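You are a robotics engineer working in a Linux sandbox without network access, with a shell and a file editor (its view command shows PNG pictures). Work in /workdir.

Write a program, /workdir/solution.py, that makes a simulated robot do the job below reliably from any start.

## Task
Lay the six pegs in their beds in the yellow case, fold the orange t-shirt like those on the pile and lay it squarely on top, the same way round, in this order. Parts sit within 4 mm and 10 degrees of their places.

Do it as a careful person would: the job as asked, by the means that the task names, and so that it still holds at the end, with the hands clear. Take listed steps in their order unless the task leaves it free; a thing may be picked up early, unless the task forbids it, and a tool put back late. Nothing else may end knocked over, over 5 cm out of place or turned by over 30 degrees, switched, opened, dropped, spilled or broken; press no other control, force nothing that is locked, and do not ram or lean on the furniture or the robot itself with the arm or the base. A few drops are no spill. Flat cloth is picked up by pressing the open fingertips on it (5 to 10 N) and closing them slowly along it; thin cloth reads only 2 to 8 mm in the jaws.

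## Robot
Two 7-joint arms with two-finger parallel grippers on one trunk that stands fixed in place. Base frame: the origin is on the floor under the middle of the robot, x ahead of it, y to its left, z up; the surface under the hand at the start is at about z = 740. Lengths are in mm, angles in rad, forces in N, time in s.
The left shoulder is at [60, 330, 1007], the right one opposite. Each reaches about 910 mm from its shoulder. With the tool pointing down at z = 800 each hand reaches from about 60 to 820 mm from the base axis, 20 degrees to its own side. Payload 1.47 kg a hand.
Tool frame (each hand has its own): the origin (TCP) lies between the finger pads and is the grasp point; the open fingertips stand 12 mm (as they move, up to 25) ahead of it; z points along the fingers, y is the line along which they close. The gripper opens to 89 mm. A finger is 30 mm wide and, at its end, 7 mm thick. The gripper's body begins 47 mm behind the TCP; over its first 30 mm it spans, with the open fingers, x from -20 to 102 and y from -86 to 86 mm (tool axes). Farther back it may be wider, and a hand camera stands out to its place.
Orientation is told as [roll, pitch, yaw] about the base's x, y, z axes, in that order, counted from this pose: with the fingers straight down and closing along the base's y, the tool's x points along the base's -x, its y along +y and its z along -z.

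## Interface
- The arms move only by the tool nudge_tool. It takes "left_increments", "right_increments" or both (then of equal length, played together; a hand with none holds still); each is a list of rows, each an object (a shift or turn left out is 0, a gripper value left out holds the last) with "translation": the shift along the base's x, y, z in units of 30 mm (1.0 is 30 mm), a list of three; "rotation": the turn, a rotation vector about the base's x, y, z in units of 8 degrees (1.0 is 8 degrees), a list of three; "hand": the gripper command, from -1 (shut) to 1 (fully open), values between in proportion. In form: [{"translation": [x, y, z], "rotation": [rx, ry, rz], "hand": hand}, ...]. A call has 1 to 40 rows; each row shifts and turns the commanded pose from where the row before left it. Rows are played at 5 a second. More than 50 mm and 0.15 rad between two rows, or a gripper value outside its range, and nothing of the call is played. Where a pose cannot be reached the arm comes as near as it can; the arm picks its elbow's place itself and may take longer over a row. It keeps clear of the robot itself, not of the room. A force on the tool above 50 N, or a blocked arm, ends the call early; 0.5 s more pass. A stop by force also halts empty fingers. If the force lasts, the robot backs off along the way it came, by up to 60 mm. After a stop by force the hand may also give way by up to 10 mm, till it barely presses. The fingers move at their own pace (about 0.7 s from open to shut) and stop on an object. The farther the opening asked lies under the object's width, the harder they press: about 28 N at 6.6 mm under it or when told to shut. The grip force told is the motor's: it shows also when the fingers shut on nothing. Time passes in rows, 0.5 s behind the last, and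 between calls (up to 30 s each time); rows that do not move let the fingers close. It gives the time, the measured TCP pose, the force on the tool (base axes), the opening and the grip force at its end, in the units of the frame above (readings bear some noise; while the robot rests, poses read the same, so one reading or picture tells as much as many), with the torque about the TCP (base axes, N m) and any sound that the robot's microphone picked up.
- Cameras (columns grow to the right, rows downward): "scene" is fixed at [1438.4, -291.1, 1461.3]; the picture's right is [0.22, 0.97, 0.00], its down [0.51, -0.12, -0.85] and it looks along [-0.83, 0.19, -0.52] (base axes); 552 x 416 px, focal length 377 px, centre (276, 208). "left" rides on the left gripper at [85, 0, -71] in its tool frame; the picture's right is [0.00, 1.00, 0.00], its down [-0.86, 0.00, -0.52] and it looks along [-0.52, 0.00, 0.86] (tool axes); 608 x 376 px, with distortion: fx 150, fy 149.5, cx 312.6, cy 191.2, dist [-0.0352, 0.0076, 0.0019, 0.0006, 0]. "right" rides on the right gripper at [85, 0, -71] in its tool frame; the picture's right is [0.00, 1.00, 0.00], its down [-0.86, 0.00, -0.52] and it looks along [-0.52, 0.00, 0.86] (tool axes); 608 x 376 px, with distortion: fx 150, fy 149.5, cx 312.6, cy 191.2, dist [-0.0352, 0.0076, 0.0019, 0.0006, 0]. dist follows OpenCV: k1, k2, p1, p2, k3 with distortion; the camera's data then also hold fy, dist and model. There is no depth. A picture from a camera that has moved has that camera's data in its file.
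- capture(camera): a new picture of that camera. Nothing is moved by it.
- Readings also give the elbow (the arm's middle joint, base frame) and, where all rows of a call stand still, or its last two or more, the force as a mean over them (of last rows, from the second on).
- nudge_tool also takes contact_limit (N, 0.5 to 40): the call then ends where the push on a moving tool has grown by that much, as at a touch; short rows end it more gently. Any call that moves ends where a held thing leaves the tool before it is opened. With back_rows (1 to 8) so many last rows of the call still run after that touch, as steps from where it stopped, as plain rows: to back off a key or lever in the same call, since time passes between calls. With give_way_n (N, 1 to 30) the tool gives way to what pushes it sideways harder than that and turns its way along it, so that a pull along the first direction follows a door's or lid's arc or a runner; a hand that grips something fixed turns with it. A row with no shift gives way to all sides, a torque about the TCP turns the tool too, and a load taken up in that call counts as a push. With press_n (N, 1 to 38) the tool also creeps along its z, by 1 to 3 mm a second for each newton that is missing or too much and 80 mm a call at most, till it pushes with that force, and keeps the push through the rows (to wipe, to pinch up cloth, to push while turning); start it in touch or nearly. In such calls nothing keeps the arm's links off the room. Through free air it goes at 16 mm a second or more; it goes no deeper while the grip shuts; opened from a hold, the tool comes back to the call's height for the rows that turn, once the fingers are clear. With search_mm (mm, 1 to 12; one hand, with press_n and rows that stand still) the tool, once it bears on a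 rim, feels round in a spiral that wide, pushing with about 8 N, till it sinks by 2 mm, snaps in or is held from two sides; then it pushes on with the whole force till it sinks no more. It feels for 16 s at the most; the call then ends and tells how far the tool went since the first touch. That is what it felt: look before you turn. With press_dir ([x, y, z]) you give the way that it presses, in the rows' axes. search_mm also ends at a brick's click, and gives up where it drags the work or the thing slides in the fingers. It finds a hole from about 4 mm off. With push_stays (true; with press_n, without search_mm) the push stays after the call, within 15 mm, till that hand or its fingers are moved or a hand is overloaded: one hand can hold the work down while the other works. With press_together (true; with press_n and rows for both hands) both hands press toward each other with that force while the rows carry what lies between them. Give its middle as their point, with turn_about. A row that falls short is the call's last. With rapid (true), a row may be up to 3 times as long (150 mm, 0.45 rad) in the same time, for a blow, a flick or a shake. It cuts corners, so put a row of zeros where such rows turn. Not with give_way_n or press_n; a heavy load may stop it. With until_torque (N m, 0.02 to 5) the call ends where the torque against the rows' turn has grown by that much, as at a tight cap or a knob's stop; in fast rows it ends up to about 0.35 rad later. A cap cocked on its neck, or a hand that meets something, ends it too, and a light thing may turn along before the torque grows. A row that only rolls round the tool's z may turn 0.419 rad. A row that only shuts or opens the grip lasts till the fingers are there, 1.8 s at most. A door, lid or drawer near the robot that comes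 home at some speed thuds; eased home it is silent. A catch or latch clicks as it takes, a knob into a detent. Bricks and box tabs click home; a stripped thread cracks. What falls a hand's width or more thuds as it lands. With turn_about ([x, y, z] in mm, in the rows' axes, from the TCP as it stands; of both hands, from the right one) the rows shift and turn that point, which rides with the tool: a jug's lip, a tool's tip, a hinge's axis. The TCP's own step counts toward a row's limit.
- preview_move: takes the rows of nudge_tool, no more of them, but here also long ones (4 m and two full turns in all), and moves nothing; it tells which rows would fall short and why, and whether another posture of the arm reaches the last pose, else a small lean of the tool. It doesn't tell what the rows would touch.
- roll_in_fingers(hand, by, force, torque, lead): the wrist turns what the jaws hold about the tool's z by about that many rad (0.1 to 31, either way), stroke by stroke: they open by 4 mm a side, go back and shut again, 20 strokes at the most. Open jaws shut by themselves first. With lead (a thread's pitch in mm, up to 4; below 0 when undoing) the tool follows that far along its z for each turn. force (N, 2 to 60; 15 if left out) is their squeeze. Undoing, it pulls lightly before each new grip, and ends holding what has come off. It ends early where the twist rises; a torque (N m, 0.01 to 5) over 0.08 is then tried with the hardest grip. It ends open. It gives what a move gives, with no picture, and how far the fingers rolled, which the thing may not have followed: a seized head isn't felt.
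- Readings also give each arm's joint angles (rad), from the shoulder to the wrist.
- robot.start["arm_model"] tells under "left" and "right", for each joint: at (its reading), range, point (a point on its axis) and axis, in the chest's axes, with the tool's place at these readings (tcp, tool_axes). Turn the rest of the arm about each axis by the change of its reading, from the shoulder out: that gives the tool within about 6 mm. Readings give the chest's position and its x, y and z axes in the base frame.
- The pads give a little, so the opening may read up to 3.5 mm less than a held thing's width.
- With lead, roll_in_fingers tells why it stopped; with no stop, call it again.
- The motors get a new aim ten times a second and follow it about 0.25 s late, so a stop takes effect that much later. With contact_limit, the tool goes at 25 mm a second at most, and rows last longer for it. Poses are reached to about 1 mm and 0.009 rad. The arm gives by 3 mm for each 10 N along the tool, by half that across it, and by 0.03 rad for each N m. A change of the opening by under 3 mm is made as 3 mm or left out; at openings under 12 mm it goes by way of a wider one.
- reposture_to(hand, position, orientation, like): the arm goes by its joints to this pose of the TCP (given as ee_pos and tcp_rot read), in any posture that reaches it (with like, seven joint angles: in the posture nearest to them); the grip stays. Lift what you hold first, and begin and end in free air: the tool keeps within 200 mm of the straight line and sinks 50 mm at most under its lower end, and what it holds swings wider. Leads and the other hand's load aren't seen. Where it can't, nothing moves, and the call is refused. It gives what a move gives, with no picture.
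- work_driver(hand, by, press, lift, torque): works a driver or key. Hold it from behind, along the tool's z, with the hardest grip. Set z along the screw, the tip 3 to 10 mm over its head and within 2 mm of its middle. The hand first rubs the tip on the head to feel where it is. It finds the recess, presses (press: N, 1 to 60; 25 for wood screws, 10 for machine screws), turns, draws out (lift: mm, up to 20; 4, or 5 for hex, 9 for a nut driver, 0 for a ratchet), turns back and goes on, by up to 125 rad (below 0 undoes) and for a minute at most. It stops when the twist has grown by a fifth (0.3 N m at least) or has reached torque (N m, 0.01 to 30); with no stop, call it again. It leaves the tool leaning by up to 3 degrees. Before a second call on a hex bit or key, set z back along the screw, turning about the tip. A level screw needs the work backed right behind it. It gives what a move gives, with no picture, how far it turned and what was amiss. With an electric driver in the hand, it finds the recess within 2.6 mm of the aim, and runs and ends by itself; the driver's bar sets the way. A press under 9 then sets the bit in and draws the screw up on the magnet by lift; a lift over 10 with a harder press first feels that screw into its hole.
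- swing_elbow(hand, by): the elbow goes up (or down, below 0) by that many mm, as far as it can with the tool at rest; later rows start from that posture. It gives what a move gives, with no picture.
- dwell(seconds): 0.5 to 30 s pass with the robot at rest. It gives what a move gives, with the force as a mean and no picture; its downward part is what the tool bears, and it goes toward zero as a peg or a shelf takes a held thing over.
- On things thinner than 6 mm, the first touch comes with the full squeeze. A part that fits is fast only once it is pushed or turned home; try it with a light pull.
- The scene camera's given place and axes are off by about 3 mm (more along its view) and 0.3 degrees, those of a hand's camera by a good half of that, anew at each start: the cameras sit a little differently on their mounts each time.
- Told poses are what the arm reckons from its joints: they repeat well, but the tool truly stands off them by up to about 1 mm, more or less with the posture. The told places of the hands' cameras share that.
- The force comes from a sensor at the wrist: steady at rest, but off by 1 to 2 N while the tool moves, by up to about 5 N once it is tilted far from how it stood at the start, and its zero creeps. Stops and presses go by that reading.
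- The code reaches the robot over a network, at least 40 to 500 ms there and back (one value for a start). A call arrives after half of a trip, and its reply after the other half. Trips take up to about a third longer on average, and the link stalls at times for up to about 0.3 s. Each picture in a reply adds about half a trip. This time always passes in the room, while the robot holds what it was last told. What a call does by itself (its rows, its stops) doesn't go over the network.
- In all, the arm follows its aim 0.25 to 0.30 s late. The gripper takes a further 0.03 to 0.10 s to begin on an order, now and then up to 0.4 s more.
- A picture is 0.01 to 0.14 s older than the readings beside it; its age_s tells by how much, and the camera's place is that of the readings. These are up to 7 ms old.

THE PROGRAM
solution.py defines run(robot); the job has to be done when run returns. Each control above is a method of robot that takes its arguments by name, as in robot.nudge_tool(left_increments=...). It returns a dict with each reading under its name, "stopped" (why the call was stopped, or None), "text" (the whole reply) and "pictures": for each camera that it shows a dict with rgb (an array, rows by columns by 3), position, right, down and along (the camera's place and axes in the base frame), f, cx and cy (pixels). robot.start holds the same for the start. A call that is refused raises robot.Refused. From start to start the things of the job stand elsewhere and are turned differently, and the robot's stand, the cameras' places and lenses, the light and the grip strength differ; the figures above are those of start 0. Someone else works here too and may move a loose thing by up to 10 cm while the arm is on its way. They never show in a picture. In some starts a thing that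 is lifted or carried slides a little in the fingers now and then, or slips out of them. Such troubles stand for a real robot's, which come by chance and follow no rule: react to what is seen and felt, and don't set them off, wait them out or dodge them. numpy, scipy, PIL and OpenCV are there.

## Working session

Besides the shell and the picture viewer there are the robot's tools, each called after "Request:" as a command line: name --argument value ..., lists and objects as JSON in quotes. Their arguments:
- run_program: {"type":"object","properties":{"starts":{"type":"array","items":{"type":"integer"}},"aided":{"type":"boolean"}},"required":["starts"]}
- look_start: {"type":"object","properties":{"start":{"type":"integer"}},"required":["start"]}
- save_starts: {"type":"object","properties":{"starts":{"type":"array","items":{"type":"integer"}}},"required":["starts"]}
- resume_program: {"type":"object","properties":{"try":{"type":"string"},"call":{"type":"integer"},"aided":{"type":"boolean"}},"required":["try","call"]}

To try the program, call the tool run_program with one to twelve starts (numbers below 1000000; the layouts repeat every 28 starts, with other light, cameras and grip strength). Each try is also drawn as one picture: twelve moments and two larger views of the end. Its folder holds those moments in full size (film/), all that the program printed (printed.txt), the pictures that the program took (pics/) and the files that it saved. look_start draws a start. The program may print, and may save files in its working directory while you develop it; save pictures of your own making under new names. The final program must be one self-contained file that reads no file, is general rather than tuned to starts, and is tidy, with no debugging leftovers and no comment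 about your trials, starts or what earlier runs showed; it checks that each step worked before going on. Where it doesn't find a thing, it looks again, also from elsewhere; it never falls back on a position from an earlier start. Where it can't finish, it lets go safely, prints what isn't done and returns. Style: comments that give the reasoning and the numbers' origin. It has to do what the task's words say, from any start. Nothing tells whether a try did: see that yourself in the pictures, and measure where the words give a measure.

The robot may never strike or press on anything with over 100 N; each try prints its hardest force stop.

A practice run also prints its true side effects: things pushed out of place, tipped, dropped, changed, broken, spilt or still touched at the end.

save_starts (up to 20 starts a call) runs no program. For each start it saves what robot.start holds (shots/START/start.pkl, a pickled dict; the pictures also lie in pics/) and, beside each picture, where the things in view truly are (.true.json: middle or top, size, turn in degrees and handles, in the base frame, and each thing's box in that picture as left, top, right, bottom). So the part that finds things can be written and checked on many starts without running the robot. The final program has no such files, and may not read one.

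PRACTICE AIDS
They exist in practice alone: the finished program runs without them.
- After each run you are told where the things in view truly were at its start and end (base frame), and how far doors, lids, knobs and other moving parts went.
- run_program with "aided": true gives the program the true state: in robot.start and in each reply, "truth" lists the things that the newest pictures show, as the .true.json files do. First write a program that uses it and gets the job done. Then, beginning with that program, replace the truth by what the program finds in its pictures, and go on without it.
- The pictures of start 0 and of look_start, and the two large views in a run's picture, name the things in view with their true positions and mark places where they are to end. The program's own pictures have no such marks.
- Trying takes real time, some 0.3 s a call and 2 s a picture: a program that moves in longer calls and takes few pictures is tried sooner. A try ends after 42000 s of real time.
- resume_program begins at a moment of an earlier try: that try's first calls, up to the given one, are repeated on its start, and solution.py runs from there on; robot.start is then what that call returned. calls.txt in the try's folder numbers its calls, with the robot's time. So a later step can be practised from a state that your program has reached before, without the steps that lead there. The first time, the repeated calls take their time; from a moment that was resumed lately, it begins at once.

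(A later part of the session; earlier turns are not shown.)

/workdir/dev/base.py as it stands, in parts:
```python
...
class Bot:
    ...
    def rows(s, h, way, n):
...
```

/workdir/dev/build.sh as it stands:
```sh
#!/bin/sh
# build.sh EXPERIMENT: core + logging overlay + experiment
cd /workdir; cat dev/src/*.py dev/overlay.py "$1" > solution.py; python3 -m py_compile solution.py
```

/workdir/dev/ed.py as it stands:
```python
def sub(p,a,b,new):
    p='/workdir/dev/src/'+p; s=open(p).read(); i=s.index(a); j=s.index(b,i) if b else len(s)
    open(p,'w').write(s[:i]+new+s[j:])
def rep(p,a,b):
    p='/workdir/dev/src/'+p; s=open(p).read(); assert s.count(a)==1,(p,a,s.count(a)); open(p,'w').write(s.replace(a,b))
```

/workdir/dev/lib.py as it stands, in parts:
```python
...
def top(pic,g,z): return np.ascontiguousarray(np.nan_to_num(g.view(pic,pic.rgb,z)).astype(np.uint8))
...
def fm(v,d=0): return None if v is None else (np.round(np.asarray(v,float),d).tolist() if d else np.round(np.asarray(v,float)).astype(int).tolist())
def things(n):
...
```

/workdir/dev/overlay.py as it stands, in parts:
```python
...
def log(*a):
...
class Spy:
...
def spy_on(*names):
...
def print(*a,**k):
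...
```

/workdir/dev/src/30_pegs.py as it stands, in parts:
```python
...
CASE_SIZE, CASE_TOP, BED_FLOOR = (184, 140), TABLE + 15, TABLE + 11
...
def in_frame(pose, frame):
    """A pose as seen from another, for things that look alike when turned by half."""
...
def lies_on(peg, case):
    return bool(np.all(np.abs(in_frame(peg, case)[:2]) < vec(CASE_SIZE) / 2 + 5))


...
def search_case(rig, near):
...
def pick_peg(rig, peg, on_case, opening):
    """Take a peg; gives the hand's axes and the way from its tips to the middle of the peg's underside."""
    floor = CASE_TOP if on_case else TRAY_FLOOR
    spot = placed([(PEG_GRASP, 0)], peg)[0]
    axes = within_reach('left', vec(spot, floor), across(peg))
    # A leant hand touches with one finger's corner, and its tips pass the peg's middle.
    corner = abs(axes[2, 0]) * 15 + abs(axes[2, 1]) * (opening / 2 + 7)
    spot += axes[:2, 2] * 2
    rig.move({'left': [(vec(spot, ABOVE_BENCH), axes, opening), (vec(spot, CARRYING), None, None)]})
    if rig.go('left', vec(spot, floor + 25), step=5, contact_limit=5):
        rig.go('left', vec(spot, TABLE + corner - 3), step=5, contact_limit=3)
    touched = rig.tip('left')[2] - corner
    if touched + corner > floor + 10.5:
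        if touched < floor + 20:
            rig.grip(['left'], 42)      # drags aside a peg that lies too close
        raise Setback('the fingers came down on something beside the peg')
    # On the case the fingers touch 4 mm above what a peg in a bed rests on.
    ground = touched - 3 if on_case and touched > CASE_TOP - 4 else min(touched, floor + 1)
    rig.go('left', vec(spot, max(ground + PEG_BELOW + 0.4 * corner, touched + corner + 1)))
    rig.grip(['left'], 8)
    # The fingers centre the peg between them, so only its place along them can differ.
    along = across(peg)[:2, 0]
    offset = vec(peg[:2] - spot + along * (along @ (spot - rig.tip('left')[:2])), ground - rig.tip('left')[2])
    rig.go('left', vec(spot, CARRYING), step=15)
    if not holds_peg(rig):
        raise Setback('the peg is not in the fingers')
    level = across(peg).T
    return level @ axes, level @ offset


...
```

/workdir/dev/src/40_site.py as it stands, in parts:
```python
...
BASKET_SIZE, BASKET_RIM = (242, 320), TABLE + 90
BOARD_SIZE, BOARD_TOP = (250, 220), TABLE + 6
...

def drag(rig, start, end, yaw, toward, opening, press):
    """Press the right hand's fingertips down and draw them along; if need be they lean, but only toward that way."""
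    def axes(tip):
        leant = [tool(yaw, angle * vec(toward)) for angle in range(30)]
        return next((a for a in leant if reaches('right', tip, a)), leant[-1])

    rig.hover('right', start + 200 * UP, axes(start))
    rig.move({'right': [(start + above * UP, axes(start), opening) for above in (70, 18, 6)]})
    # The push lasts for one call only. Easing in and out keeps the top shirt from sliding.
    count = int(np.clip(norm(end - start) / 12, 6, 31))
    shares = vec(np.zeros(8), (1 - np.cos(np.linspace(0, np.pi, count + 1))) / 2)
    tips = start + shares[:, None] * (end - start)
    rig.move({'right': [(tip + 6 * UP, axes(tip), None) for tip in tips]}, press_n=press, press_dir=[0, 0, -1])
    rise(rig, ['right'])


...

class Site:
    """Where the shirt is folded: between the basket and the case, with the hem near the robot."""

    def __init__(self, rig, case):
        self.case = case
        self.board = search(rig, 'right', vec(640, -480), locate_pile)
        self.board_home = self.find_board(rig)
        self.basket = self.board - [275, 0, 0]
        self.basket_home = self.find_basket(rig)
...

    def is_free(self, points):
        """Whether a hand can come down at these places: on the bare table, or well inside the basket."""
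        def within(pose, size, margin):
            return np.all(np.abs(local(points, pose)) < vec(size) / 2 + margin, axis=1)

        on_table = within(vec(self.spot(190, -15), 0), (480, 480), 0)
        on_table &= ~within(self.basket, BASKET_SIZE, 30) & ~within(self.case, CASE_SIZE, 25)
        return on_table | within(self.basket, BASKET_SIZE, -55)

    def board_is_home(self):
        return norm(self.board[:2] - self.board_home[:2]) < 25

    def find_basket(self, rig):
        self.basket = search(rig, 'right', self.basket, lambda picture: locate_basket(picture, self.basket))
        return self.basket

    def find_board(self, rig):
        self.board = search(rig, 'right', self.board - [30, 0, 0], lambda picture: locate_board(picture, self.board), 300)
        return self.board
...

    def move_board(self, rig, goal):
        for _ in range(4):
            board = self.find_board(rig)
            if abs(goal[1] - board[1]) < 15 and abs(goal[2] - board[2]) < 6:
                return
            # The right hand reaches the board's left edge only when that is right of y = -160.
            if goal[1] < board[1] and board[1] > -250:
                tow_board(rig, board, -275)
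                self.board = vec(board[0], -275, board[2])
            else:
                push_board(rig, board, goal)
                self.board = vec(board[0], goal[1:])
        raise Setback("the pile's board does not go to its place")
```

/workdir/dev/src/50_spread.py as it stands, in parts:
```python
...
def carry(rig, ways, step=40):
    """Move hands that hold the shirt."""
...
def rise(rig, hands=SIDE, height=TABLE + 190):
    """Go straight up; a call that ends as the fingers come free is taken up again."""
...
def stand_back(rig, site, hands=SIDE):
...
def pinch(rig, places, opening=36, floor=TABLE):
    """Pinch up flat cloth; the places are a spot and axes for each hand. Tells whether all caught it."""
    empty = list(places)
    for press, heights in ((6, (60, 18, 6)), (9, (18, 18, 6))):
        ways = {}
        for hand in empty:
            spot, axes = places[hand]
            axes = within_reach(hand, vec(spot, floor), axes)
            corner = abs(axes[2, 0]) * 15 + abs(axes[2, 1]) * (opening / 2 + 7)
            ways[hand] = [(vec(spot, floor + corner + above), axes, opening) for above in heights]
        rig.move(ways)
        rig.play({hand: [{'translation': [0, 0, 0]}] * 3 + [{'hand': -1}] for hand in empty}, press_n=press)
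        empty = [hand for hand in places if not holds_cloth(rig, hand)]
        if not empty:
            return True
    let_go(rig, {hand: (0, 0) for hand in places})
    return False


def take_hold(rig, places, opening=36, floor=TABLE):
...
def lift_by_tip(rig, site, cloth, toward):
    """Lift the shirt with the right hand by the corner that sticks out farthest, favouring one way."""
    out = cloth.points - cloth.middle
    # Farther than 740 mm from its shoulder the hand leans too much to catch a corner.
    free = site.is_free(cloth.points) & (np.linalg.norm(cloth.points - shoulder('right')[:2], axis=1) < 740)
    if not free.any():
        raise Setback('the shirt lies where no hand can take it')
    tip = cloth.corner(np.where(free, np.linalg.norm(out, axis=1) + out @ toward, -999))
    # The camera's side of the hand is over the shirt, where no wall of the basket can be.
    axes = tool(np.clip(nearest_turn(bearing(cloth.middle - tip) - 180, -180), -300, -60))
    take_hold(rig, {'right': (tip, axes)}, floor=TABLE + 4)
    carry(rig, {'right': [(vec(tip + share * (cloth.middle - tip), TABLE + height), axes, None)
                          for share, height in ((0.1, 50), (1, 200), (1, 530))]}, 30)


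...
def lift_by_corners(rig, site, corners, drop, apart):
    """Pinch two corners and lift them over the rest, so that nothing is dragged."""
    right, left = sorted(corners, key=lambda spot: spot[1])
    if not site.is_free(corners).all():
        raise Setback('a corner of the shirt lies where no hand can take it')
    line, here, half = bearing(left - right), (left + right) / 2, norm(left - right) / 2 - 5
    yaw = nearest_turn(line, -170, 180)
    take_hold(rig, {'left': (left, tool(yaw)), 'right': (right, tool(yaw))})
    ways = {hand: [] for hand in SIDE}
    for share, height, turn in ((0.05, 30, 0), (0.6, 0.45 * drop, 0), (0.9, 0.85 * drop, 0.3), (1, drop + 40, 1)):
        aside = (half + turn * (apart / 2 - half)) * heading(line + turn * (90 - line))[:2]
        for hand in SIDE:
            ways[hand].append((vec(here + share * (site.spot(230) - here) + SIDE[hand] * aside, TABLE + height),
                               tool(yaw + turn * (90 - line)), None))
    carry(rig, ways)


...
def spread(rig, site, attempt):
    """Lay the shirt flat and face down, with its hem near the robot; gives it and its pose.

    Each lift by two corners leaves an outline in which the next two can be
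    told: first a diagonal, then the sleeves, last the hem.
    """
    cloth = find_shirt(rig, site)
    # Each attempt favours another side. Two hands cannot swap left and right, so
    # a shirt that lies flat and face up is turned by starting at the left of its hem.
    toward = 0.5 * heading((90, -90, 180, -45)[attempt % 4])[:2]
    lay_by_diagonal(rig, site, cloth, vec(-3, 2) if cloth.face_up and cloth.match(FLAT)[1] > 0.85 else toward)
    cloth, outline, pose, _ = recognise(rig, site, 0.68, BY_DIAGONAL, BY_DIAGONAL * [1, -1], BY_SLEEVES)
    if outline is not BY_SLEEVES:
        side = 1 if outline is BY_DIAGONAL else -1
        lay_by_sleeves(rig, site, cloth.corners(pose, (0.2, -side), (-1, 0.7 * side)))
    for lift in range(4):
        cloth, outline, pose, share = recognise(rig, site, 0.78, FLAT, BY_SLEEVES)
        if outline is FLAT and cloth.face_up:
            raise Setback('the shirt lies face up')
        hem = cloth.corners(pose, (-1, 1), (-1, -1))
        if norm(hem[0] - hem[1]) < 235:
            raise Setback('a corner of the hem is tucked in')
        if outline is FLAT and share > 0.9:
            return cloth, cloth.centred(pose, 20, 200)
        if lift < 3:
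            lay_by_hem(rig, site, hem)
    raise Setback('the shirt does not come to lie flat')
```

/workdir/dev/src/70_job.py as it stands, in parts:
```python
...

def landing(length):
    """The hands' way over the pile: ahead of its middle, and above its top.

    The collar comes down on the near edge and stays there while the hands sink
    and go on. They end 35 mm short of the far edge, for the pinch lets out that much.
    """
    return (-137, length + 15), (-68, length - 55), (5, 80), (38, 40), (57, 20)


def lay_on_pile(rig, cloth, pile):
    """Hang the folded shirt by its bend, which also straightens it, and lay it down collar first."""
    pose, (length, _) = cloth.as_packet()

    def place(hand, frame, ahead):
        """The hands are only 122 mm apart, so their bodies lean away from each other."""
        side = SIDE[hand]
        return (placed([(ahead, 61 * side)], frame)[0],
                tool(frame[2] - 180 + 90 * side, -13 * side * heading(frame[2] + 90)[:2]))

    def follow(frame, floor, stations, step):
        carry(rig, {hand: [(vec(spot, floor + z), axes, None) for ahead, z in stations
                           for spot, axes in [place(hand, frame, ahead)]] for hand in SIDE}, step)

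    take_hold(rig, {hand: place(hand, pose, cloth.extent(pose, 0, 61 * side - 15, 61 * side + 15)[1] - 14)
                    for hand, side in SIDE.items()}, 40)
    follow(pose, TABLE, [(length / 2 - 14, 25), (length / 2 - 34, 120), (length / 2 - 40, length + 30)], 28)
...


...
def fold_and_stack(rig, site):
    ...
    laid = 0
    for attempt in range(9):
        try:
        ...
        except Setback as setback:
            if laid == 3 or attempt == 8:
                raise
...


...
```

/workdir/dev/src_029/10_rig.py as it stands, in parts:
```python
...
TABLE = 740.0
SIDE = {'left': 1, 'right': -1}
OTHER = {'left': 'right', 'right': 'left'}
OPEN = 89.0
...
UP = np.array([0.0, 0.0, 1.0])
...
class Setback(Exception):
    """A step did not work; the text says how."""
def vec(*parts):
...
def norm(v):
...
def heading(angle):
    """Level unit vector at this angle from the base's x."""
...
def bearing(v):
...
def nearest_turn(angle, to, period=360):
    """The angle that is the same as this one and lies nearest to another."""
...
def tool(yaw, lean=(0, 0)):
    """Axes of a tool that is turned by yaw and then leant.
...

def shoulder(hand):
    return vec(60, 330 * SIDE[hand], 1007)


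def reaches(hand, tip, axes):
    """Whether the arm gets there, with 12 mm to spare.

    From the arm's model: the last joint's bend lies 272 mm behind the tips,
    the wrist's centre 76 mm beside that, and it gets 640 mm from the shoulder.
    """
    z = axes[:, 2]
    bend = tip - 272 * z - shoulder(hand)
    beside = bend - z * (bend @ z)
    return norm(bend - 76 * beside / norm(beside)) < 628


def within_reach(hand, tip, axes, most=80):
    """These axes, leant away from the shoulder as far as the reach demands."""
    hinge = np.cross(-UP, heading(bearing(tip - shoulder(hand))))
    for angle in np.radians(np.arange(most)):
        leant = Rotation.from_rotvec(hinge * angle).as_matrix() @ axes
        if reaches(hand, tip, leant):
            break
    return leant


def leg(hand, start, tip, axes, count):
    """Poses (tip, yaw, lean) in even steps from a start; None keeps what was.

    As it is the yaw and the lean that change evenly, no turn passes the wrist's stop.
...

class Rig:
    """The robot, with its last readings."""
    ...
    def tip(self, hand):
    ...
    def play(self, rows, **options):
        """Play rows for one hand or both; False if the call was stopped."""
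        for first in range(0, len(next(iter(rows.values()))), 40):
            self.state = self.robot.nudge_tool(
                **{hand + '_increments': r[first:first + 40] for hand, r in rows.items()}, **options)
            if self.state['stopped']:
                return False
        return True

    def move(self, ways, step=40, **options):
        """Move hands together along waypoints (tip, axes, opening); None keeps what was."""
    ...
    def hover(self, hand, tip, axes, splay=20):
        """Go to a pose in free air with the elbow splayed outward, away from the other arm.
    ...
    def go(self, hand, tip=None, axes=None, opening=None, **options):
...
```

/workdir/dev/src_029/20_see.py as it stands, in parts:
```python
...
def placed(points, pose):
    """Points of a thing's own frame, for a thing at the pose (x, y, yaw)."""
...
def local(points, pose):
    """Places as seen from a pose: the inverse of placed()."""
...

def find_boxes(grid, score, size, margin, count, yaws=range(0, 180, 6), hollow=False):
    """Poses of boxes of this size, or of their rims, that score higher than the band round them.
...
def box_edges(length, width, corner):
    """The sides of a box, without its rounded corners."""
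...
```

```bash
cd /workdir; cp -r dev/src dev/src_030; cat > /tmp/e.py <<'EOF'
exec(open('/workdir/dev/ed.py').read())
# 4: inner reach
sub('10_rig.py','def reaches(','def leg(','''def reaches(hand, tip, axes):
    """Whether the arm gets there, with 12 mm to spare.

    From the arm's model: the last joint's bend lies 272 mm behind the tips,
    the wrist's centre 76 mm beside that, and it gets 640 mm from the shoulder.
    With the bend within 215 mm of the shoulder, the arm would meet the trunk.
    """
    z = axes[:, 2]
    bend = tip - 272 * z - shoulder(hand)
    beside = bend - z * (bend @ z)
    return norm(bend) > 227 and norm(bend - 76 * beside / norm(beside)) < 628


def within_reach(hand, tip, axes, most=80):
    """These axes, leant away from the shoulder or toward it as far as the reach demands."""
    far = norm(tip - 272 * axes[:, 2] - shoulder(hand)) > 400
    hinge = np.cross(-UP if far else UP, heading(bearing(tip - shoulder(hand))))
    for angle in np.radians(np.arange(most)):
        leant = Rotation.from_rotvec(hinge * angle).as_matrix() @ axes
        if reaches(hand, tip, leant):
            break
    return leant


''')
rep('10_rig.py','''            self.state = self.robot.nudge_tool(
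                **{hand + '_increments': r[first:first + 40] for hand, r in rows.items()}, **options)
''','''            try:
                self.state = self.robot.nudge_tool(
                    **{hand + '_increments': r[first:first + 40] for hand, r in rows.items()}, **options)
            except self.robot.Refused as refusal:
                raise Setback(f'a move was refused: {refusal}') from None
''')
# 2: pushes
sub('40_site.py','def drag(','class Site','''def beside_board(board, side, gap):
    """Where open fingers stand beside the board: as near to the robot as they can and still straddle its middle."""
    # Open tips are 24 mm wide, and stand 12.5 mm behind the shut ones.
    return vec(placed([(-22, side * (BOARD_SIZE[1] / 2 + 12 + gap))], board)[0], TABLE - 12.5)


def push_board(rig, hand, board, goal):
    """Push the board's edge along y with both open fingers on the table, which squares it."""
    side = np.sign(board[1] - goal[1])
    start, end = beside_board(board, side, 10 + 0.8 * abs(board[2] - goal[2])), beside_board(goal, side, 0)

    def axes(tip):
        """Leaning only along y keeps both fingers down; the camera is on the side away from the pile."""
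        toward = vec(0, np.sign(tip[1] - shoulder(hand)[1]))
        leant = [tool(goal[2] - 180 + 90 * side, angle * toward) for angle in range(30)]
        return next((a for a in leant if reaches(hand, tip, a)), leant[-1])

    rig.hover(hand, start + 200 * UP, axes(start))
    rig.move({hand: [(start + above * UP, axes(start), OPEN) for above in (70, 18, 6)]})
    # The press lasts for one call only. Easing in and out keeps the top shirt from sliding.
    count = int(np.clip(norm(end - start) / 12, 6, 31))
    shares = vec(np.zeros(8), (1 - np.cos(np.linspace(0, np.pi, count + 1))) / 2)
    tips = start + shares[:, None] * (end - start)
    rig.move({hand: [(tip + 6 * UP, axes(tip), None) for tip in tips]}, press_n=4, press_dir=[0, 0, -1])
    rise(rig, [hand])


''')
sub('40_site.py','    def move_board(self',None,'''    def move_board(self, rig, goal):
        for _ in range(5):
            board = self.find_board(rig)
            if abs(goal[1] - board[1]) < 15 and abs(goal[2] - board[2]) < 6:
                return
            hand, self.board = 'right', vec(board[0], goal[1:])
            # Where the right hand does not reach the board's left edge, the left one brings it halfway.
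            if goal[1] < board[1] and board[1] > -155 and not reaches(hand, beside_board(board, 1, 15), tool(-90)):
                hand, self.board = 'left', vec(board[0], max(goal[1], -180), board[2])
            stand_back(rig, self, [OTHER[hand]])
            push_board(rig, hand, board, self.board)
            stand_back(rig, self, ['left'])
        raise Setback("the pile's board does not go to its place")

''')
# 3: rim
sub('40_site.py','    def is_free(','    def board_is_home','''    def is_free(self, points):
        """Whether a hand can come down at these places: on the bare table, or well inside the basket."""
        on_table = within(points, vec(self.spot(190, -15), 0), (480, 480))
        on_table &= ~within(points, self.basket, BASKET_SIZE, 30) & ~within(points, self.case, CASE_SIZE, 25)
        return on_table | within(points, self.basket, BASKET_SIZE, -55)

    def clear_yaw(self, spot, yaw):
        """This yaw for a hand at the spot, unless its body would come down on the basket's rim.

        The body is 122 by 172 mm, and only opposite the camera is it slim.
        """
        beyond = np.abs(local([spot], self.basket)[0]) - vec(BASKET_SIZE) / 2
        body = placed(box_edges(122, 172, 0)[:, :2] + [41, 0], vec(spot, yaw + 180))
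        if beyond.max() < 0 or not within(body, self.basket, BASKET_SIZE, 8).any():
            return yaw
        return self.basket[2] - (180, 90)[np.argmax(beyond)]

''')
rep('20_see.py','''def find_boxes(''','''def within(points, pose, size, margin=0):
    """Which of these places lie in a box at the pose."""
    return np.all(np.abs(local(points, pose)) < vec(size) / 2 + margin, axis=1)


def find_boxes(''')
rep('30_pegs.py','''    return bool(np.all(np.abs(in_frame(peg, case)[:2]) < vec(CASE_SIZE) / 2 + 5))''','''    return within([peg[:2]], case, CASE_SIZE, 5)[0]''')
rep('50_spread.py','''    axes = tool(np.clip(nearest_turn(bearing(cloth.middle - tip) - 180, -180), -300, -60))''','''    axes = tool(site.clear_yaw(tip, np.clip(nearest_turn(bearing(cloth.middle - tip) - 180, -180), -300, -60)))''')
sub('50_spread.py',"    yaw = nearest_turn(line, -170, 180)","    carry(rig, ways)\n",'''    # The jaws shut square to the line between the corners, and end shutting along x.
    yaw = nearest_turn(line, -170, 180)
    yaws, last = {'left': yaw, 'right': site.clear_yaw(right, yaw)}, yaw + 90 - line
    if yaws['right'] != yaw:
        yaws['left'], last = min(line - 180, -80), -90
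    take_hold(rig, {'left': (left, tool(yaws['left'])), 'right': (right, tool(yaws['right']))})
    ways = {hand: [] for hand in SIDE}
    for share, height, turn in ((0.05, 30, 0), (0.6, 0.45 * drop, 0), (0.9, 0.85 * drop, 0.3), (1, drop + 40, 1)):
        aside = (half + turn * (apart / 2 - half)) * heading(line + turn * (90 - line))[:2]
        for hand, first in yaws.items():
            ways[hand].append((vec(here + share * (site.spot(230) - here) + SIDE[hand] * aside, TABLE + height),
                               tool(first + turn * (last - first)), None))
''')
sub('50_spread.py',"    for press, heights in ((6,","        rig.play({hand: [{'translation'",'''    for press, heights in ((6, (60, 30, 6)), (9, (18, 18, 6))):
        ways = {}
        for hand in empty:
            spot, axes = places[hand]
            axes = within_reach(hand, vec(spot, floor), axes)
            ways[hand] = [(vec(spot, floor + lowest_corner(axes, opening) + above), axes, opening) for above in heights]
        rig.move({hand: way[:2] for hand, way in ways.items()})
        rig.move({hand: way[2:] for hand, way in ways.items()}, 6, contact_limit=12)
''')
rep('10_rig.py','def shoulder(hand):','''def lowest_corner(axes, opening):
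    """A leant hand touches with one finger's corner, so much below the middle of its tips."""
    return abs(axes[2, 0]) * 15 + abs(axes[2, 1]) * (opening / 2 + 7)


def shoulder(hand):''')
rep('30_pegs.py','''    # A leant hand touches with one finger's corner, and its tips pass the peg's middle.
    corner = abs(axes[2, 0]) * 15 + abs(axes[2, 1]) * (opening / 2 + 7)
    spot += axes[:2, 2] * 2
''','''    corner = lowest_corner(axes, opening)
    spot += axes[:2, 2] * 2     # the tips pass the peg's middle
''')
# 1
rep('50_spread.py','(90, -90, 180, -45)','(-90, 90, 180, -45)')
rep('70_job.py','for attempt in range(9):','for attempt in range(ATTEMPTS):')
rep('70_job.py','attempt == 8','attempt == ATTEMPTS - 1')
# 5
sub('70_job.py','def landing(','def lay_on_pile','''ATTEMPTS = 12


def landing(length):
    """The hands' way over the pile: ahead of its middle, and above its top.

    The collar is lowered in front of the pile and drawn onto its near edge,
    which brushes it flat. It stays there while the hands sink and go on. They
    end 30 mm short of the far edge, for the pinch lets out that much.
    """
    return (-160, length + 10), (-146, length - 22), (-69, length - 33), (-14, 120), (16, 80), (44, 40), (63, 20)


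''')
EOF
python3 /tmp/e.py; cat dev/src/*.py > /tmp/s.py; python3 -m py_compile /tmp/s.py; python3 -m pyflakes /tmp/s.py 2>&1 | head; sed -n 1,200p dev/lib.py; grep -h "^site" runs/030_start*/log.txt | tr '\n' ';'; grep -h "locate_board" runs/030_start*/log.txt | awk '{print $2}' | cut -c2-4 | sort | uniq -c | awk '{printf "%s ",$2}'
```

```text
python3.13: No module named pyflakes
import sys,pickle,glob,json,numpy as np,cv2
exec(''.join(open(f).read() for f in sorted(glob.glob('/workdir/dev/src/*.py'))))
def cap(f):
    p,t,w=pickle.load(open(f,'rb')); return Picture(p,p.get('opening',{'pick_peg':33,'seat_peg':18.4,'is_seated':30}.get(w[0],89)) if 'dist' in p else None),t,w
def shot(n,cam):
    s=pickle.load(open(f'/workdir/shots/{n}/start.pkl','rb'))
    t=json.load(open(glob.glob(f'/workdir/shots/{n}/pics/*{cam}.true.json')[0]))
    return Picture(s['pictures'][cam],None if cam=='scene' else 89),t,s
def sheet(ims,cols,out):
    h=max(i.shape[0] for i in ims); w=max(i.shape[1] for i in ims)
    ims=[np.pad(i,((0,h-i.shape[0]),(0,w-i.shape[1]),(0,0))) for i in ims]
    while len(ims)%cols: ims.append(ims[0]*0)
    cv2.imwrite(out,np.vstack([np.hstack(ims[i:i+cols]) for i in range(0,len(ims),cols)])[:,:,::-1])
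def top(pic,g,z): return np.ascontiguousarray(np.nan_to_num(g.view(pic,pic.rgb,z)).astype(np.uint8))
def poly(im,g,P,col,closed=True):
    cv2.polylines(im,[np.round((np.asarray(P)[:,1::-1]-g.low[::-1])/g.pitch*8).astype(np.int32)],closed,col,1,cv2.LINE_AA,3)
def dot(im,g,p,col,r=3):
    cv2.circle(im,tuple(int(v) for v in np.round((np.asarray(p)[1::-1]-g.low[::-1])/g.pitch)),r,col,-1)
def label(im,s): cv2.putText(im,str(s),(3,13),0,0.45,(255,255,255),2); cv2.putText(im,str(s),(3,13),0,0.45,(0,0,0),1)
def fm(v,d=0): return None if v is None else (np.round(np.asarray(v,float),d).tolist() if d else np.round(np.asarray(v,float)).astype(int).tolist())
def things(n):
    out={}
    for f in glob.glob(f'/workdir/shots/{n}/pics/*.true.json'):
        t=json.load(open(f))
        if isinstance(t,dict): t=t.get('things',t)
        for x in t: out[(x['name'],tuple(x['centre']))]=x
    return list(out.values())
site 334.2148712468753 -42.90225237026061;site 347.52371862010466 -34.510237838779574;site 336.91132561236725 -49.05577471351762;site 288.6361097105804 -224.9289384842392;site 327.90095681636194 -52.2795723807464;site 279.8037387446426 -108.89411862662382;site 291.50480416756136 -117.7693003902653;site 334.41317225376747 -221.65899494897894;site 331.51264541657986 -149.0805886584618;site 340.77022663166053 -28.28930992719762;site 326.45804230373744 -145.32888365303256;site 331.3576733401211 -129.9116307760367;613 642 643 644 645 646 647 651 653 654 655 658 664 665 670 671 673 674 675 680 681 689 690 692 693 694 695 696 697 698 699 700 701 702 703 704 705 706 707 708 709 710 711 712 714 721 723 728 736 
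```

```bash
cd /workdir; cat > /tmp/c.py <<'EOF'
exec(open('dev/lib.py').read())
for x in things(0):
    if 'peg' not in x['name']: print({k:v for k,v in x.items() if k in('name','centre','size','turn_deg','turn','top')})
print(things(0)[0].keys())
EOF
python3 /tmp/c.py
```

```text
{'name': 'orange t-shirt', 'centre': [427.0, -547.0, 778.0]}
{'name': 'laundry soap bar', 'centre': [530.0, 640.0, 875.0], 'size': [85.0, 55.0, 30.0]}
{'name': 'kitchen scale', 'centre': [760.0, 720.0, 869.0], 'size': [170.0, 220.0, 18.0]}
dict_keys(['name', 'centre', 'size', 'yaw', 'tilt', 'foot_top_z', 'box'])
```

```bash
cd /workdir; ls shots | tr '\n' ' '; cat > /tmp/c.py <<'EOF'
exec(open('dev/lib.py').read())
import os
for n in sorted(int(x) for x in os.listdir('shots')):
    if n>27: continue
    t=things(n)
    if n==1: print([(x['name'],x['centre'],x.get('size'),x.get('yaw')) for x in t if 'peg' not in x['name'] or 'case' in x['name']])
    print(n,[(x['name'][:12],fm(x['centre']),x.get('yaw')) for x in t if any(k in x['name'] for k in('tray','board','case'))])
EOF
python3 /tmp/c.py | cut -c1-900
```

```text
0 1 10 11 12 13 14 15 16 17 18 19 2 20 21 22 23 24 25 26 27 3 4 5 6 7 8 9 0 [('yellow peg c', [520, 137, 747], -125.0)]
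[('yellow peg case', [515.0, 281.0, 747.0], [184.0, 140.0, 15.0], -174.0), ('orange t-shirt', [431.0, -350.0, 778.0], None, None), ('laundry soap bar', [530.0, 840.0, 875.0], [85.0, 55.0, 30.0], -160.0)]
1 [('yellow peg c', [515, 281, 747], -174.0)]
2 [('yellow peg c', [512, 258, 747], -103.0)]
3 [('yellow peg c', [512, 140, 747], 6.0)]
4 [('yellow peg c', [468, 246, 747], -112.0)]
5 [('yellow peg c', [507, 304, 747], 149.0), ('peg tray', [738, 298, 746], 90.0)]
6 [('yellow peg c', [507, 258, 747], 43.0)]
7 [('yellow peg c', [500, 186, 747], -40.0)]
8 [('yellow peg c', [588, 186, 747], 94.0)]
9 [('yellow peg c', [533, 225, 747], 100.0)]
10 [('yellow peg c', [507, 335, 747], -68.0), ('peg tray', [712, 312, 746], 99.0)]
11 [('yellow peg c', [482, 301, 747], -132.0)]
12 [('yellow peg c', [489, 119, 747], 140.0)]
13 [('yellow peg c', [503, 307, 747], 81.0), ('peg tray', [738, 313, 746], 88.0)]
14 [('yellow peg c', [488, 273, 747], -40.0), ('peg tray', [715, 306, 746], 96.0)]
15 [('yellow peg c', [467, 143, 747], -58.0)]
16 [('yellow peg c', [492, 243, 747], 170.0)]
17 [('yellow peg c', [531, 293, 747], -19.0), ('peg tray', [765, 256, 746], 91.0)]
18 [('yellow peg c', [471, 186, 747], 18.0), ('peg tray', [682, 266, 746], 86.0)]
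19 [('yellow peg c', [521, 264, 747], -79.0)]
20 [('yellow peg c', [451, 238, 747], 42.0), ('peg tray', [682, 260, 746], 85.0)]
21 [('yellow peg c', [521, 130, 747], 44.0)]
22 [('yellow peg c', [533, 204, 747], 70.0)]
23 [('yellow peg c', [466, 144, 747], -46.0)]
24 [('yellow peg c', [509, 132, 747], 78.0)]
25 [('yellow peg c', [523, 274, 747], -142.0)]
26 [('yellow peg c', [473, 308, 747], -122.0)]
27 [('yellow peg c', [523, 308, 747], -85.0)]
```

```bash
cd /workdir; cat > dev/x_b2.py <<'EOF'
spy_on('locate_pile','locate_board')
def run(robot):
    try:
        rig=Rig(Spy(robot))
        rig.move({'left':[(vec(500,270,1050),tool(-270),None)],'right':[(vec(480,-330,1080),tool(-180),None)]})
        case=search_case(rig,vec(520,220,0))
        rig.go('left',vec(450,280,1050),tool(-180))
        site=Site(rig,case); log('site',site.hem,site.y)
        site.move_board(rig,vec(site.board[0],min(site.y+60,-60),0))
        stand_back(rig,site)
        log('HOME')
        site.move_board(rig,site.board_home)
        stand_back(rig,site)
    except Exception:
        import traceback; log(traceback.format_exc())
EOF
sh dev/build.sh dev/x_b2.py; echo ok
```

```text
ok
```

Request:
run_program --starts '[13,5,17,8,22,27]' --aided true

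```text
start 13: the program ran to its end; ended at 90 s after 37 calls; force stops 0; side effects: none; picture: runs/031_start13/film.png
truly, at the start (base frame, mm): yellow peg case middle [503.0, 307.0, 747.0], turned 81.0 degrees; blue storm peg middle [692.0, 268.0, 752.0], turned 94.0 degrees; blue storm peg middle [696.0, 362.0, 752.0], turned 81.0 degrees; blue storm peg middle [736.0, 266.0, 752.0], turned -88.0 degrees; blue storm peg middle [740.0, 360.0, 752.0], turned -98.0 degrees; blue storm peg middle [780.0, 265.0, 752.0], turned 92.0 degrees; blue storm peg middle [784.0, 359.0, 752.0], turned 83.0 degrees; orange t-shirt middle [419.0, -368.0, 778.0], its own corners (two of the hem, then the upper outer ends) [[519.0, -347.0, 747.0], [428.0, -333.0, 745.0], [359.0, -288.0, 748.0], [442.0, -466.0, 745.0]], the middle of its top edge [321.0, -397.0, 755.0], 23% lying open; small white clothes basket middle [416.0, -378.0, 785.0], turned 83.0 degrees; peg tray middle [738.0, 313.0, 746.0], turned 88.0 degrees
truly, at the end (base frame, mm): yellow peg case middle [503.0, 307.0, 747.0], turned 81.0 degrees; blue storm peg middle [692.0, 268.0, 752.0], turned 94.0 degrees; blue storm peg middle [696.0, 362.0, 752.0], turned 81.0 degrees; blue storm peg middle [736.0, 266.0, 752.0], turned -88.0 degrees; blue storm peg middle [740.0, 360.0, 752.0], turned -98.0 degrees; blue storm peg middle [780.0, 265.0, 752.0], turned 92.0 degrees; blue storm peg middle [784.0, 359.0, 752.0], turned 83.0 degrees; orange t-shirt middle [419.0, -368.0, 778.0], its own corners (two of the hem, then the upper outer ends) [[519.0, -347.0, 747.0], [428.0, -333.0, 745.0], [359.0, -288.0, 748.0], [442.0, -466.0, 745.0]], the middle of its top edge [321.0, -397.0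, 755.0], 23% lying open; small white clothes basket middle [416.0, -378.0, 785.0], turned 83.0 degrees; folded blue t-shirt middle [708.0, -416.0, 776.0], turned 91.0 degrees; folded green t-shirt middle [704.0, -411.0, 756.0], turned 89.0 degrees; t-shirt pile board middle [703.0, -413.0, 743.0], turned 90.0 degrees; peg tray middle [738.0, 313.0, 746.0], turned 88.0 degrees
truly, parts that move: blue mailer left front ear turns from 90 (shut) to 0 (open) degrees: -0 at the start, -0 to -0 on the way, -0 at the end; blue mailer front wall turns from 90 (shut) to 0 (open) degrees: 0 at the start, 0 to 0 on the way, 0 at the end; blue mailer right front ear turns from 90 (shut) to 0 (open) degrees: -0 at the start, -0 to -0 on the way, -0 at the end

start 5: the program ran to its end; ended at 102 s after 37 calls; force stops 0; side effects: none; picture: runs/031_start5/film.png
truly, at the start (base frame, mm): yellow peg case middle [507.0, 304.0, 747.0], turned 149.0 degrees; blue storm peg middle [694.0, 250.0, 752.0], turned 96.0 degrees; blue storm peg middle [694.0, 345.0, 752.0], turned 83.0 degrees; blue storm peg middle [738.0, 250.0, 752.0], turned -86.0 degrees; blue storm peg middle [738.0, 345.0, 752.0], turned -96.0 degrees; blue storm peg middle [782.0, 250.0, 752.0], turned 94.0 degrees; blue storm peg middle [782.0, 345.0, 752.0], turned 85.0 degrees; orange t-shirt middle [435.0, -404.0, 778.0], its own corners (two of the hem, then the upper outer ends) [[530.0, -368.0, 747.0], [438.0, -368.0, 745.0], [364.0, -334.0, 748.0], [473.0, -498.0, 745.0]], the middle of its top edge [342.0, -448.0, 755.0], 23% lying open; small white clothes basket middle [434.0, -414.0, 785.0], turned 92.0 degrees; peg tray middle [738.0, 298.0, 746.0], turned 90.0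 degrees
truly, at the end (base frame, mm): yellow peg case middle [507.0, 304.0, 747.0], turned 149.0 degrees; blue storm peg middle [694.0, 250.0, 752.0], turned 96.0 degrees; blue storm peg middle [694.0, 345.0, 752.0], turned 83.0 degrees; blue storm peg middle [738.0, 250.0, 752.0], turned -86.0 degrees; blue storm peg middle [738.0, 345.0, 752.0], turned -96.0 degrees; blue storm peg middle [782.0, 250.0, 752.0], turned 94.0 degrees; blue storm peg middle [782.0, 345.0, 752.0], turned 85.0 degrees; orange t-shirt middle [435.0, -404.0, 778.0], its own corners (two of the hem, then the upper outer ends) [[530.0, -368.0, 747.0], [438.0, -368.0, 745.0], [364.0, -334.0, 748.0], [473.0, -498.0, 745.0]], the middle of its top edge [342.0, -448.0, 755.0], 23% lying open; small white clothes basket middle [434.0, -414.0, 785.0], turned 92.0 degrees; folded blue t-shirt middle [703.0, -411.0, 776.0], turned 90.0 degrees; folded green t-shirt middle [699.0, -406.0, 756.0], turned 88.0 degrees; t-shirt pile board middle [698.0, -408.0, 743.0], turned 89.0 degrees; peg tray middle [738.0, 298.0, 746.0], turned 90.0 degrees
truly, parts that move: blue mailer front wall turns from 90 (shut) to 0 (open) degrees: 0 at the start, 0 to 0 on the way, 0 at the end

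start 17: the program ran to its end; ended at 147 s after 58 calls; force stops 0; side effects: none; picture: runs/031_start17/film.png
truly, at the start (base frame, mm): yellow peg case middle [531.0, 293.0, 747.0], turned -19.0 degrees; blue storm peg middle [722.0, 209.0, 752.0], turned 97.0 degrees; blue storm peg middle [721.0, 303.0, 752.0], turned 84.0 degrees; blue storm peg middle [766.0, 209.0, 752.0], turned -85.0 degrees; blue storm peg middle [765.0, 303.0, 752.0], turned -95.0 degrees; blue storm peg middle [810.0, 209.0, 752.0], turned 95.0 degrees; blue storm peg middle [809.0, 304.0, 752.0], turned 86.0 degrees; orange t-shirt middle [481.0, -450.0, 778.0], its own corners (two of the hem, then the upper outer ends) [[578.0, -418.0, 747.0], [486.0, -414.0, 745.0], [413.0, -377.0, 748.0], [516.0, -545.0, 745.0]], the middle of its top edge [387.0, -490.0, 755.0], 23% lying open; peg tray middle [765.0, 256.0, 746.0], turned 91.0 degrees; small white clothes basket middle [480.0, -460.0, 785.0], turned 90.0 degrees
truly, at the end (base frame, mm): yellow peg case middle [531.0, 293.0, 747.0], turned -19.0 degrees; blue storm peg middle [722.0, 209.0, 752.0], turned 97.0 degrees; blue storm peg middle [721.0, 303.0, 752.0], turned 84.0 degrees; blue storm peg middle [766.0, 209.0, 752.0], turned -85.0 degrees; blue storm peg middle [765.0, 303.0, 752.0], turned -95.0 degrees; blue storm peg middle [810.0, 209.0, 752.0], turned 95.0 degrees; blue storm peg middle [809.0, 304.0, 752.0], turned 86.0 degrees; orange t-shirt middle [481.0, -450.0, 778.0], its own corners (two of the hem, then the upper outer ends) [[578.0, -418.0, 747.0], [486.0, -414.0, 745.0], [413.0, -377.0, 748.0], [516.0, -545.0, 745.0]], the middle of its top edge [387.0, -490.0,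 755.0], 23% lying open; folded blue t-shirt middle [761.0, -447.0, 776.0], turned 88.0 degrees; folded green t-shirt middle [757.0, -443.0, 756.0], turned 86.0 degrees; t-shirt pile board middle [756.0, -445.0, 743.0], turned 87.0 degrees; small white clothes basket middle [480.0, -460.0, 785.0], turned 90.0 degrees; peg tray middle [765.0, 256.0, 746.0], turned 91.0 degrees

start 8: the program ran to its end; ended at 102 s after 37 calls; force stops 0; side effects: none; picture: runs/031_start8/film.png
truly, at the start (base frame, mm): yellow peg case middle [588.0, 186.0, 747.0], turned 94.0 degrees; blue storm peg middle [720.0, 229.0, 752.0], turned 89.0 degrees; blue storm peg middle [732.0, 323.0, 752.0], turned 76.0 degrees; blue storm peg middle [764.0, 223.0, 752.0], turned -93.0 degrees; blue storm peg middle [776.0, 317.0, 752.0], turned -103.0 degrees; blue storm peg middle [808.0, 218.0, 752.0], turned 87.0 degrees; blue storm peg middle [820.0, 311.0, 752.0], turned 78.0 degrees; orange t-shirt middle [471.0, -420.0, 778.0], its own corners (two of the hem, then the upper outer ends) [[568.0, -391.0, 747.0], [476.0, -385.0, 745.0], [404.0, -346.0, 748.0], [502.0, -516.0, 745.0]], the middle of its top edge [375.0, -458.0, 755.0], 23% lying open; laundry soap bar middle [580.0, 740.0, 875.0], turned -160.0 degrees; small white clothes basket middle [469.0, -431.0, 785.0], turned 88.0 degrees
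truly, at the end (base frame, mm): yellow peg case middle [588.0, 186.0, 747.0], turned 94.0 degrees; blue storm peg middle [720.0, 229.0, 752.0], turned 89.0 degrees; blue storm peg middle [732.0, 323.0, 752.0], turned 76.0 degrees; blue storm peg middle [764.0, 223.0, 752.0], turned -93.0 degrees; blue storm peg middle [776.0, 317.0, 752.0], turned -103.0 degrees; blue storm peg middle [808.0, 218.0, 752.0], turned 87.0 degrees; blue storm peg middle [820.0, 311.0, 752.0], turned 78.0 degrees; orange t-shirt middle [471.0, -420.0, 778.0], its own corners (two of the hem, then the upper outer ends) [[568.0, -391.0, 747.0], [476.0, -385.0, 745.0], [404.0, -346.0, 748.0], [502.0, -516.0, 745.0]], the middle of its top edge [375.0, -458.0, 755.0], 23% lying open; small white clothes basket middle [469.0, -431.0, 785.0], turned 88.0 degrees; folded blue t-shirt middle [742.0, -497.0, 776.0], turned 89.0 degrees; folded green t-shirt middle [738.0, -492.0, 756.0], turned 88.0 degrees; t-shirt pile board middle [737.0, -495.0, 743.0], turned 88.0 degrees; peg tray middle [770.0, 270.0, 746.0], turned 83.0 degrees

start 22: the program ran to its end; ended at 93 s after 37 calls; force stops 0; side effects: none; picture: runs/031_start22/film.png
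truly, at the start (base frame, mm): yellow peg case middle [533.0, 204.0, 747.0], turned 70.0 degrees; blue storm peg middle [688.0, 209.0, 752.0], turned 96.0 degrees; blue storm peg middle [688.0, 303.0, 752.0], turned 83.0 degrees; blue storm peg middle [732.0, 209.0, 752.0], turned -86.0 degrees; blue storm peg middle [732.0, 303.0, 752.0], turned -96.0 degrees; blue storm peg middle [776.0, 209.0, 752.0], turned 94.0 degrees; blue storm peg middle [776.0, 303.0, 752.0], turned 85.0 degrees; orange t-shirt middle [423.0, -457.0, 778.0], its own corners (two of the hem, then the upper outer ends) [[517.0, -420.0, 747.0], [425.0, -422.0, 745.0], [350.0, -389.0, 748.0], [462.0, -550.0, 745.0]], the middle of its top edge [331.0, -503.0, 755.0], 23% lying open
truly, at the end (base frame, mm): yellow peg case middle [543.0, 300.0, 747.0], turned 67.0 degrees; blue storm peg middle [688.0, 209.0, 752.0], turned 96.0 degrees; blue storm peg middle [688.0, 303.0, 752.0], turned 83.0 degrees; blue storm peg middle [732.0, 209.0, 752.0], turned -86.0 degrees; blue storm peg middle [732.0, 303.0, 752.0], turned -96.0 degrees; blue storm peg middle [776.0, 209.0, 752.0], turned 94.0 degrees; blue storm peg middle [776.0, 303.0, 752.0], turned 85.0 degrees; orange t-shirt middle [423.0, -457.0, 778.0], its own corners (two of the hem, then the upper outer ends) [[517.0, -420.0, 747.0], [425.0, -422.0, 745.0], [350.0, -389.0, 748.0], [462.0, -550.0, 745.0]], the middle of its top edge [331.0, -503.0, 755.0], 23% lying open; small white clothes basket middle [422.0, -468.0, 785.0], turned 93.0 degrees; folded blue t-shirt middle [698.0, -465.0, 776.0], turned 93.0 degrees; folded green t-shirt middle [693.0, -462.0, 756.0], turned 92.0 degrees; t-shirt pile board middle [693.0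, -462.0, 743.0], turned 93.0 degrees; peg tray middle [732.0, 256.0, 746.0], turned 90.0 degrees
truly, parts that move: blue mailer left front ear turns from 90 (shut) to 0 (open) degrees: -0 at the start, -0 to -0 on the way, -0 at the end; blue mailer front wall turns from 90 (shut) to 0 (open) degrees: 0 at the start, 0 to 0 on the way, 0 at the end; blue mailer right front ear turns from 90 (shut) to 0 (open) degrees: -0 at the start, -0 to -0 on the way, -0 at the end

start 27: the program ran to its end; ended at 90 s after 37 calls; force stops 0; side effects: none; picture: runs/031_start27/film.png
truly, at the start (base frame, mm): yellow peg case middle [523.0, 308.0, 747.0], turned -85.0 degrees; blue storm peg middle [675.0, 310.0, 752.0], turned 104.0 degrees; blue storm peg middle [662.0, 404.0, 752.0], turned 91.0 degrees; blue storm peg middle [718.0, 316.0, 752.0], turned -78.0 degrees; blue storm peg middle [705.0, 409.0, 752.0], turned -88.0 degrees; blue storm peg middle [762.0, 322.0, 752.0], turned 102.0 degrees; blue storm peg middle [749.0, 415.0, 752.0], turned 93.0 degrees; orange t-shirt middle [417.0, -366.0, 778.0], its own corners (two of the hem, then the upper outer ends) [[514.0, -334.0, 747.0], [422.0, -330.0, 745.0], [349.0, -293.0, 748.0], [451.0, -461.0, 745.0]], the middle of its top edge [323.0, -406.0, 755.0], 23% lying open; laundry soap bar middle [530.0, 840.0, 875.0], turned -160.0 degrees; small white clothes basket middle [415.0, -376.0, 785.0], turned 90.0 degrees; folded blue t-shirt middle [693.0, -355.0, 776.0], turned 89.0 degrees; folded green t-shirt middle [689.0, -351.0, 756.0], turned 88.0 degrees
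truly, at the end (base frame, mm): yellow peg case middle [523.0, 308.0, 747.0], turned -85.0 degrees; blue storm peg middle [675.0, 310.0, 752.0], turned 104.0 degrees; blue storm peg middle [662.0, 404.0, 752.0], turned 91.0 degrees; blue storm peg middle [718.0, 316.0, 752.0], turned -78.0 degrees; blue storm peg middle [705.0, 409.0, 752.0], turned -88.0 degrees; blue storm peg middle [762.0, 322.0, 752.0], turned 102.0 degrees; blue storm peg middle [749.0, 415.0, 752.0], turned 93.0 degrees; orange t-shirt middle [417.0, -366.0, 778.0], its own corners (two of the hem, then the upper outer ends) [[514.0, -334.0, 747.0], [422.0, -330.0, 745.0], [349.0, -293.0, 748.0], [451.0, -461.0, 745.0]], the middle of its top edge [323.0, -406.0, 755.0], 23% lying open; small white clothes basket middle [415.0, -376.0, 785.0], turned 90.0 degrees; folded blue t-shirt middle [690.0, -354.0, 776.0], turned 89.0 degrees; folded green t-shirt middle [685.0, -349.0, 756.0], turned 88.0 degrees; t-shirt pile board middle [685.0, -351.0, 743.0], turned 89.0 degrees; peg tray middle [712.0, 363.0, 746.0], turned 98.0 degrees
```

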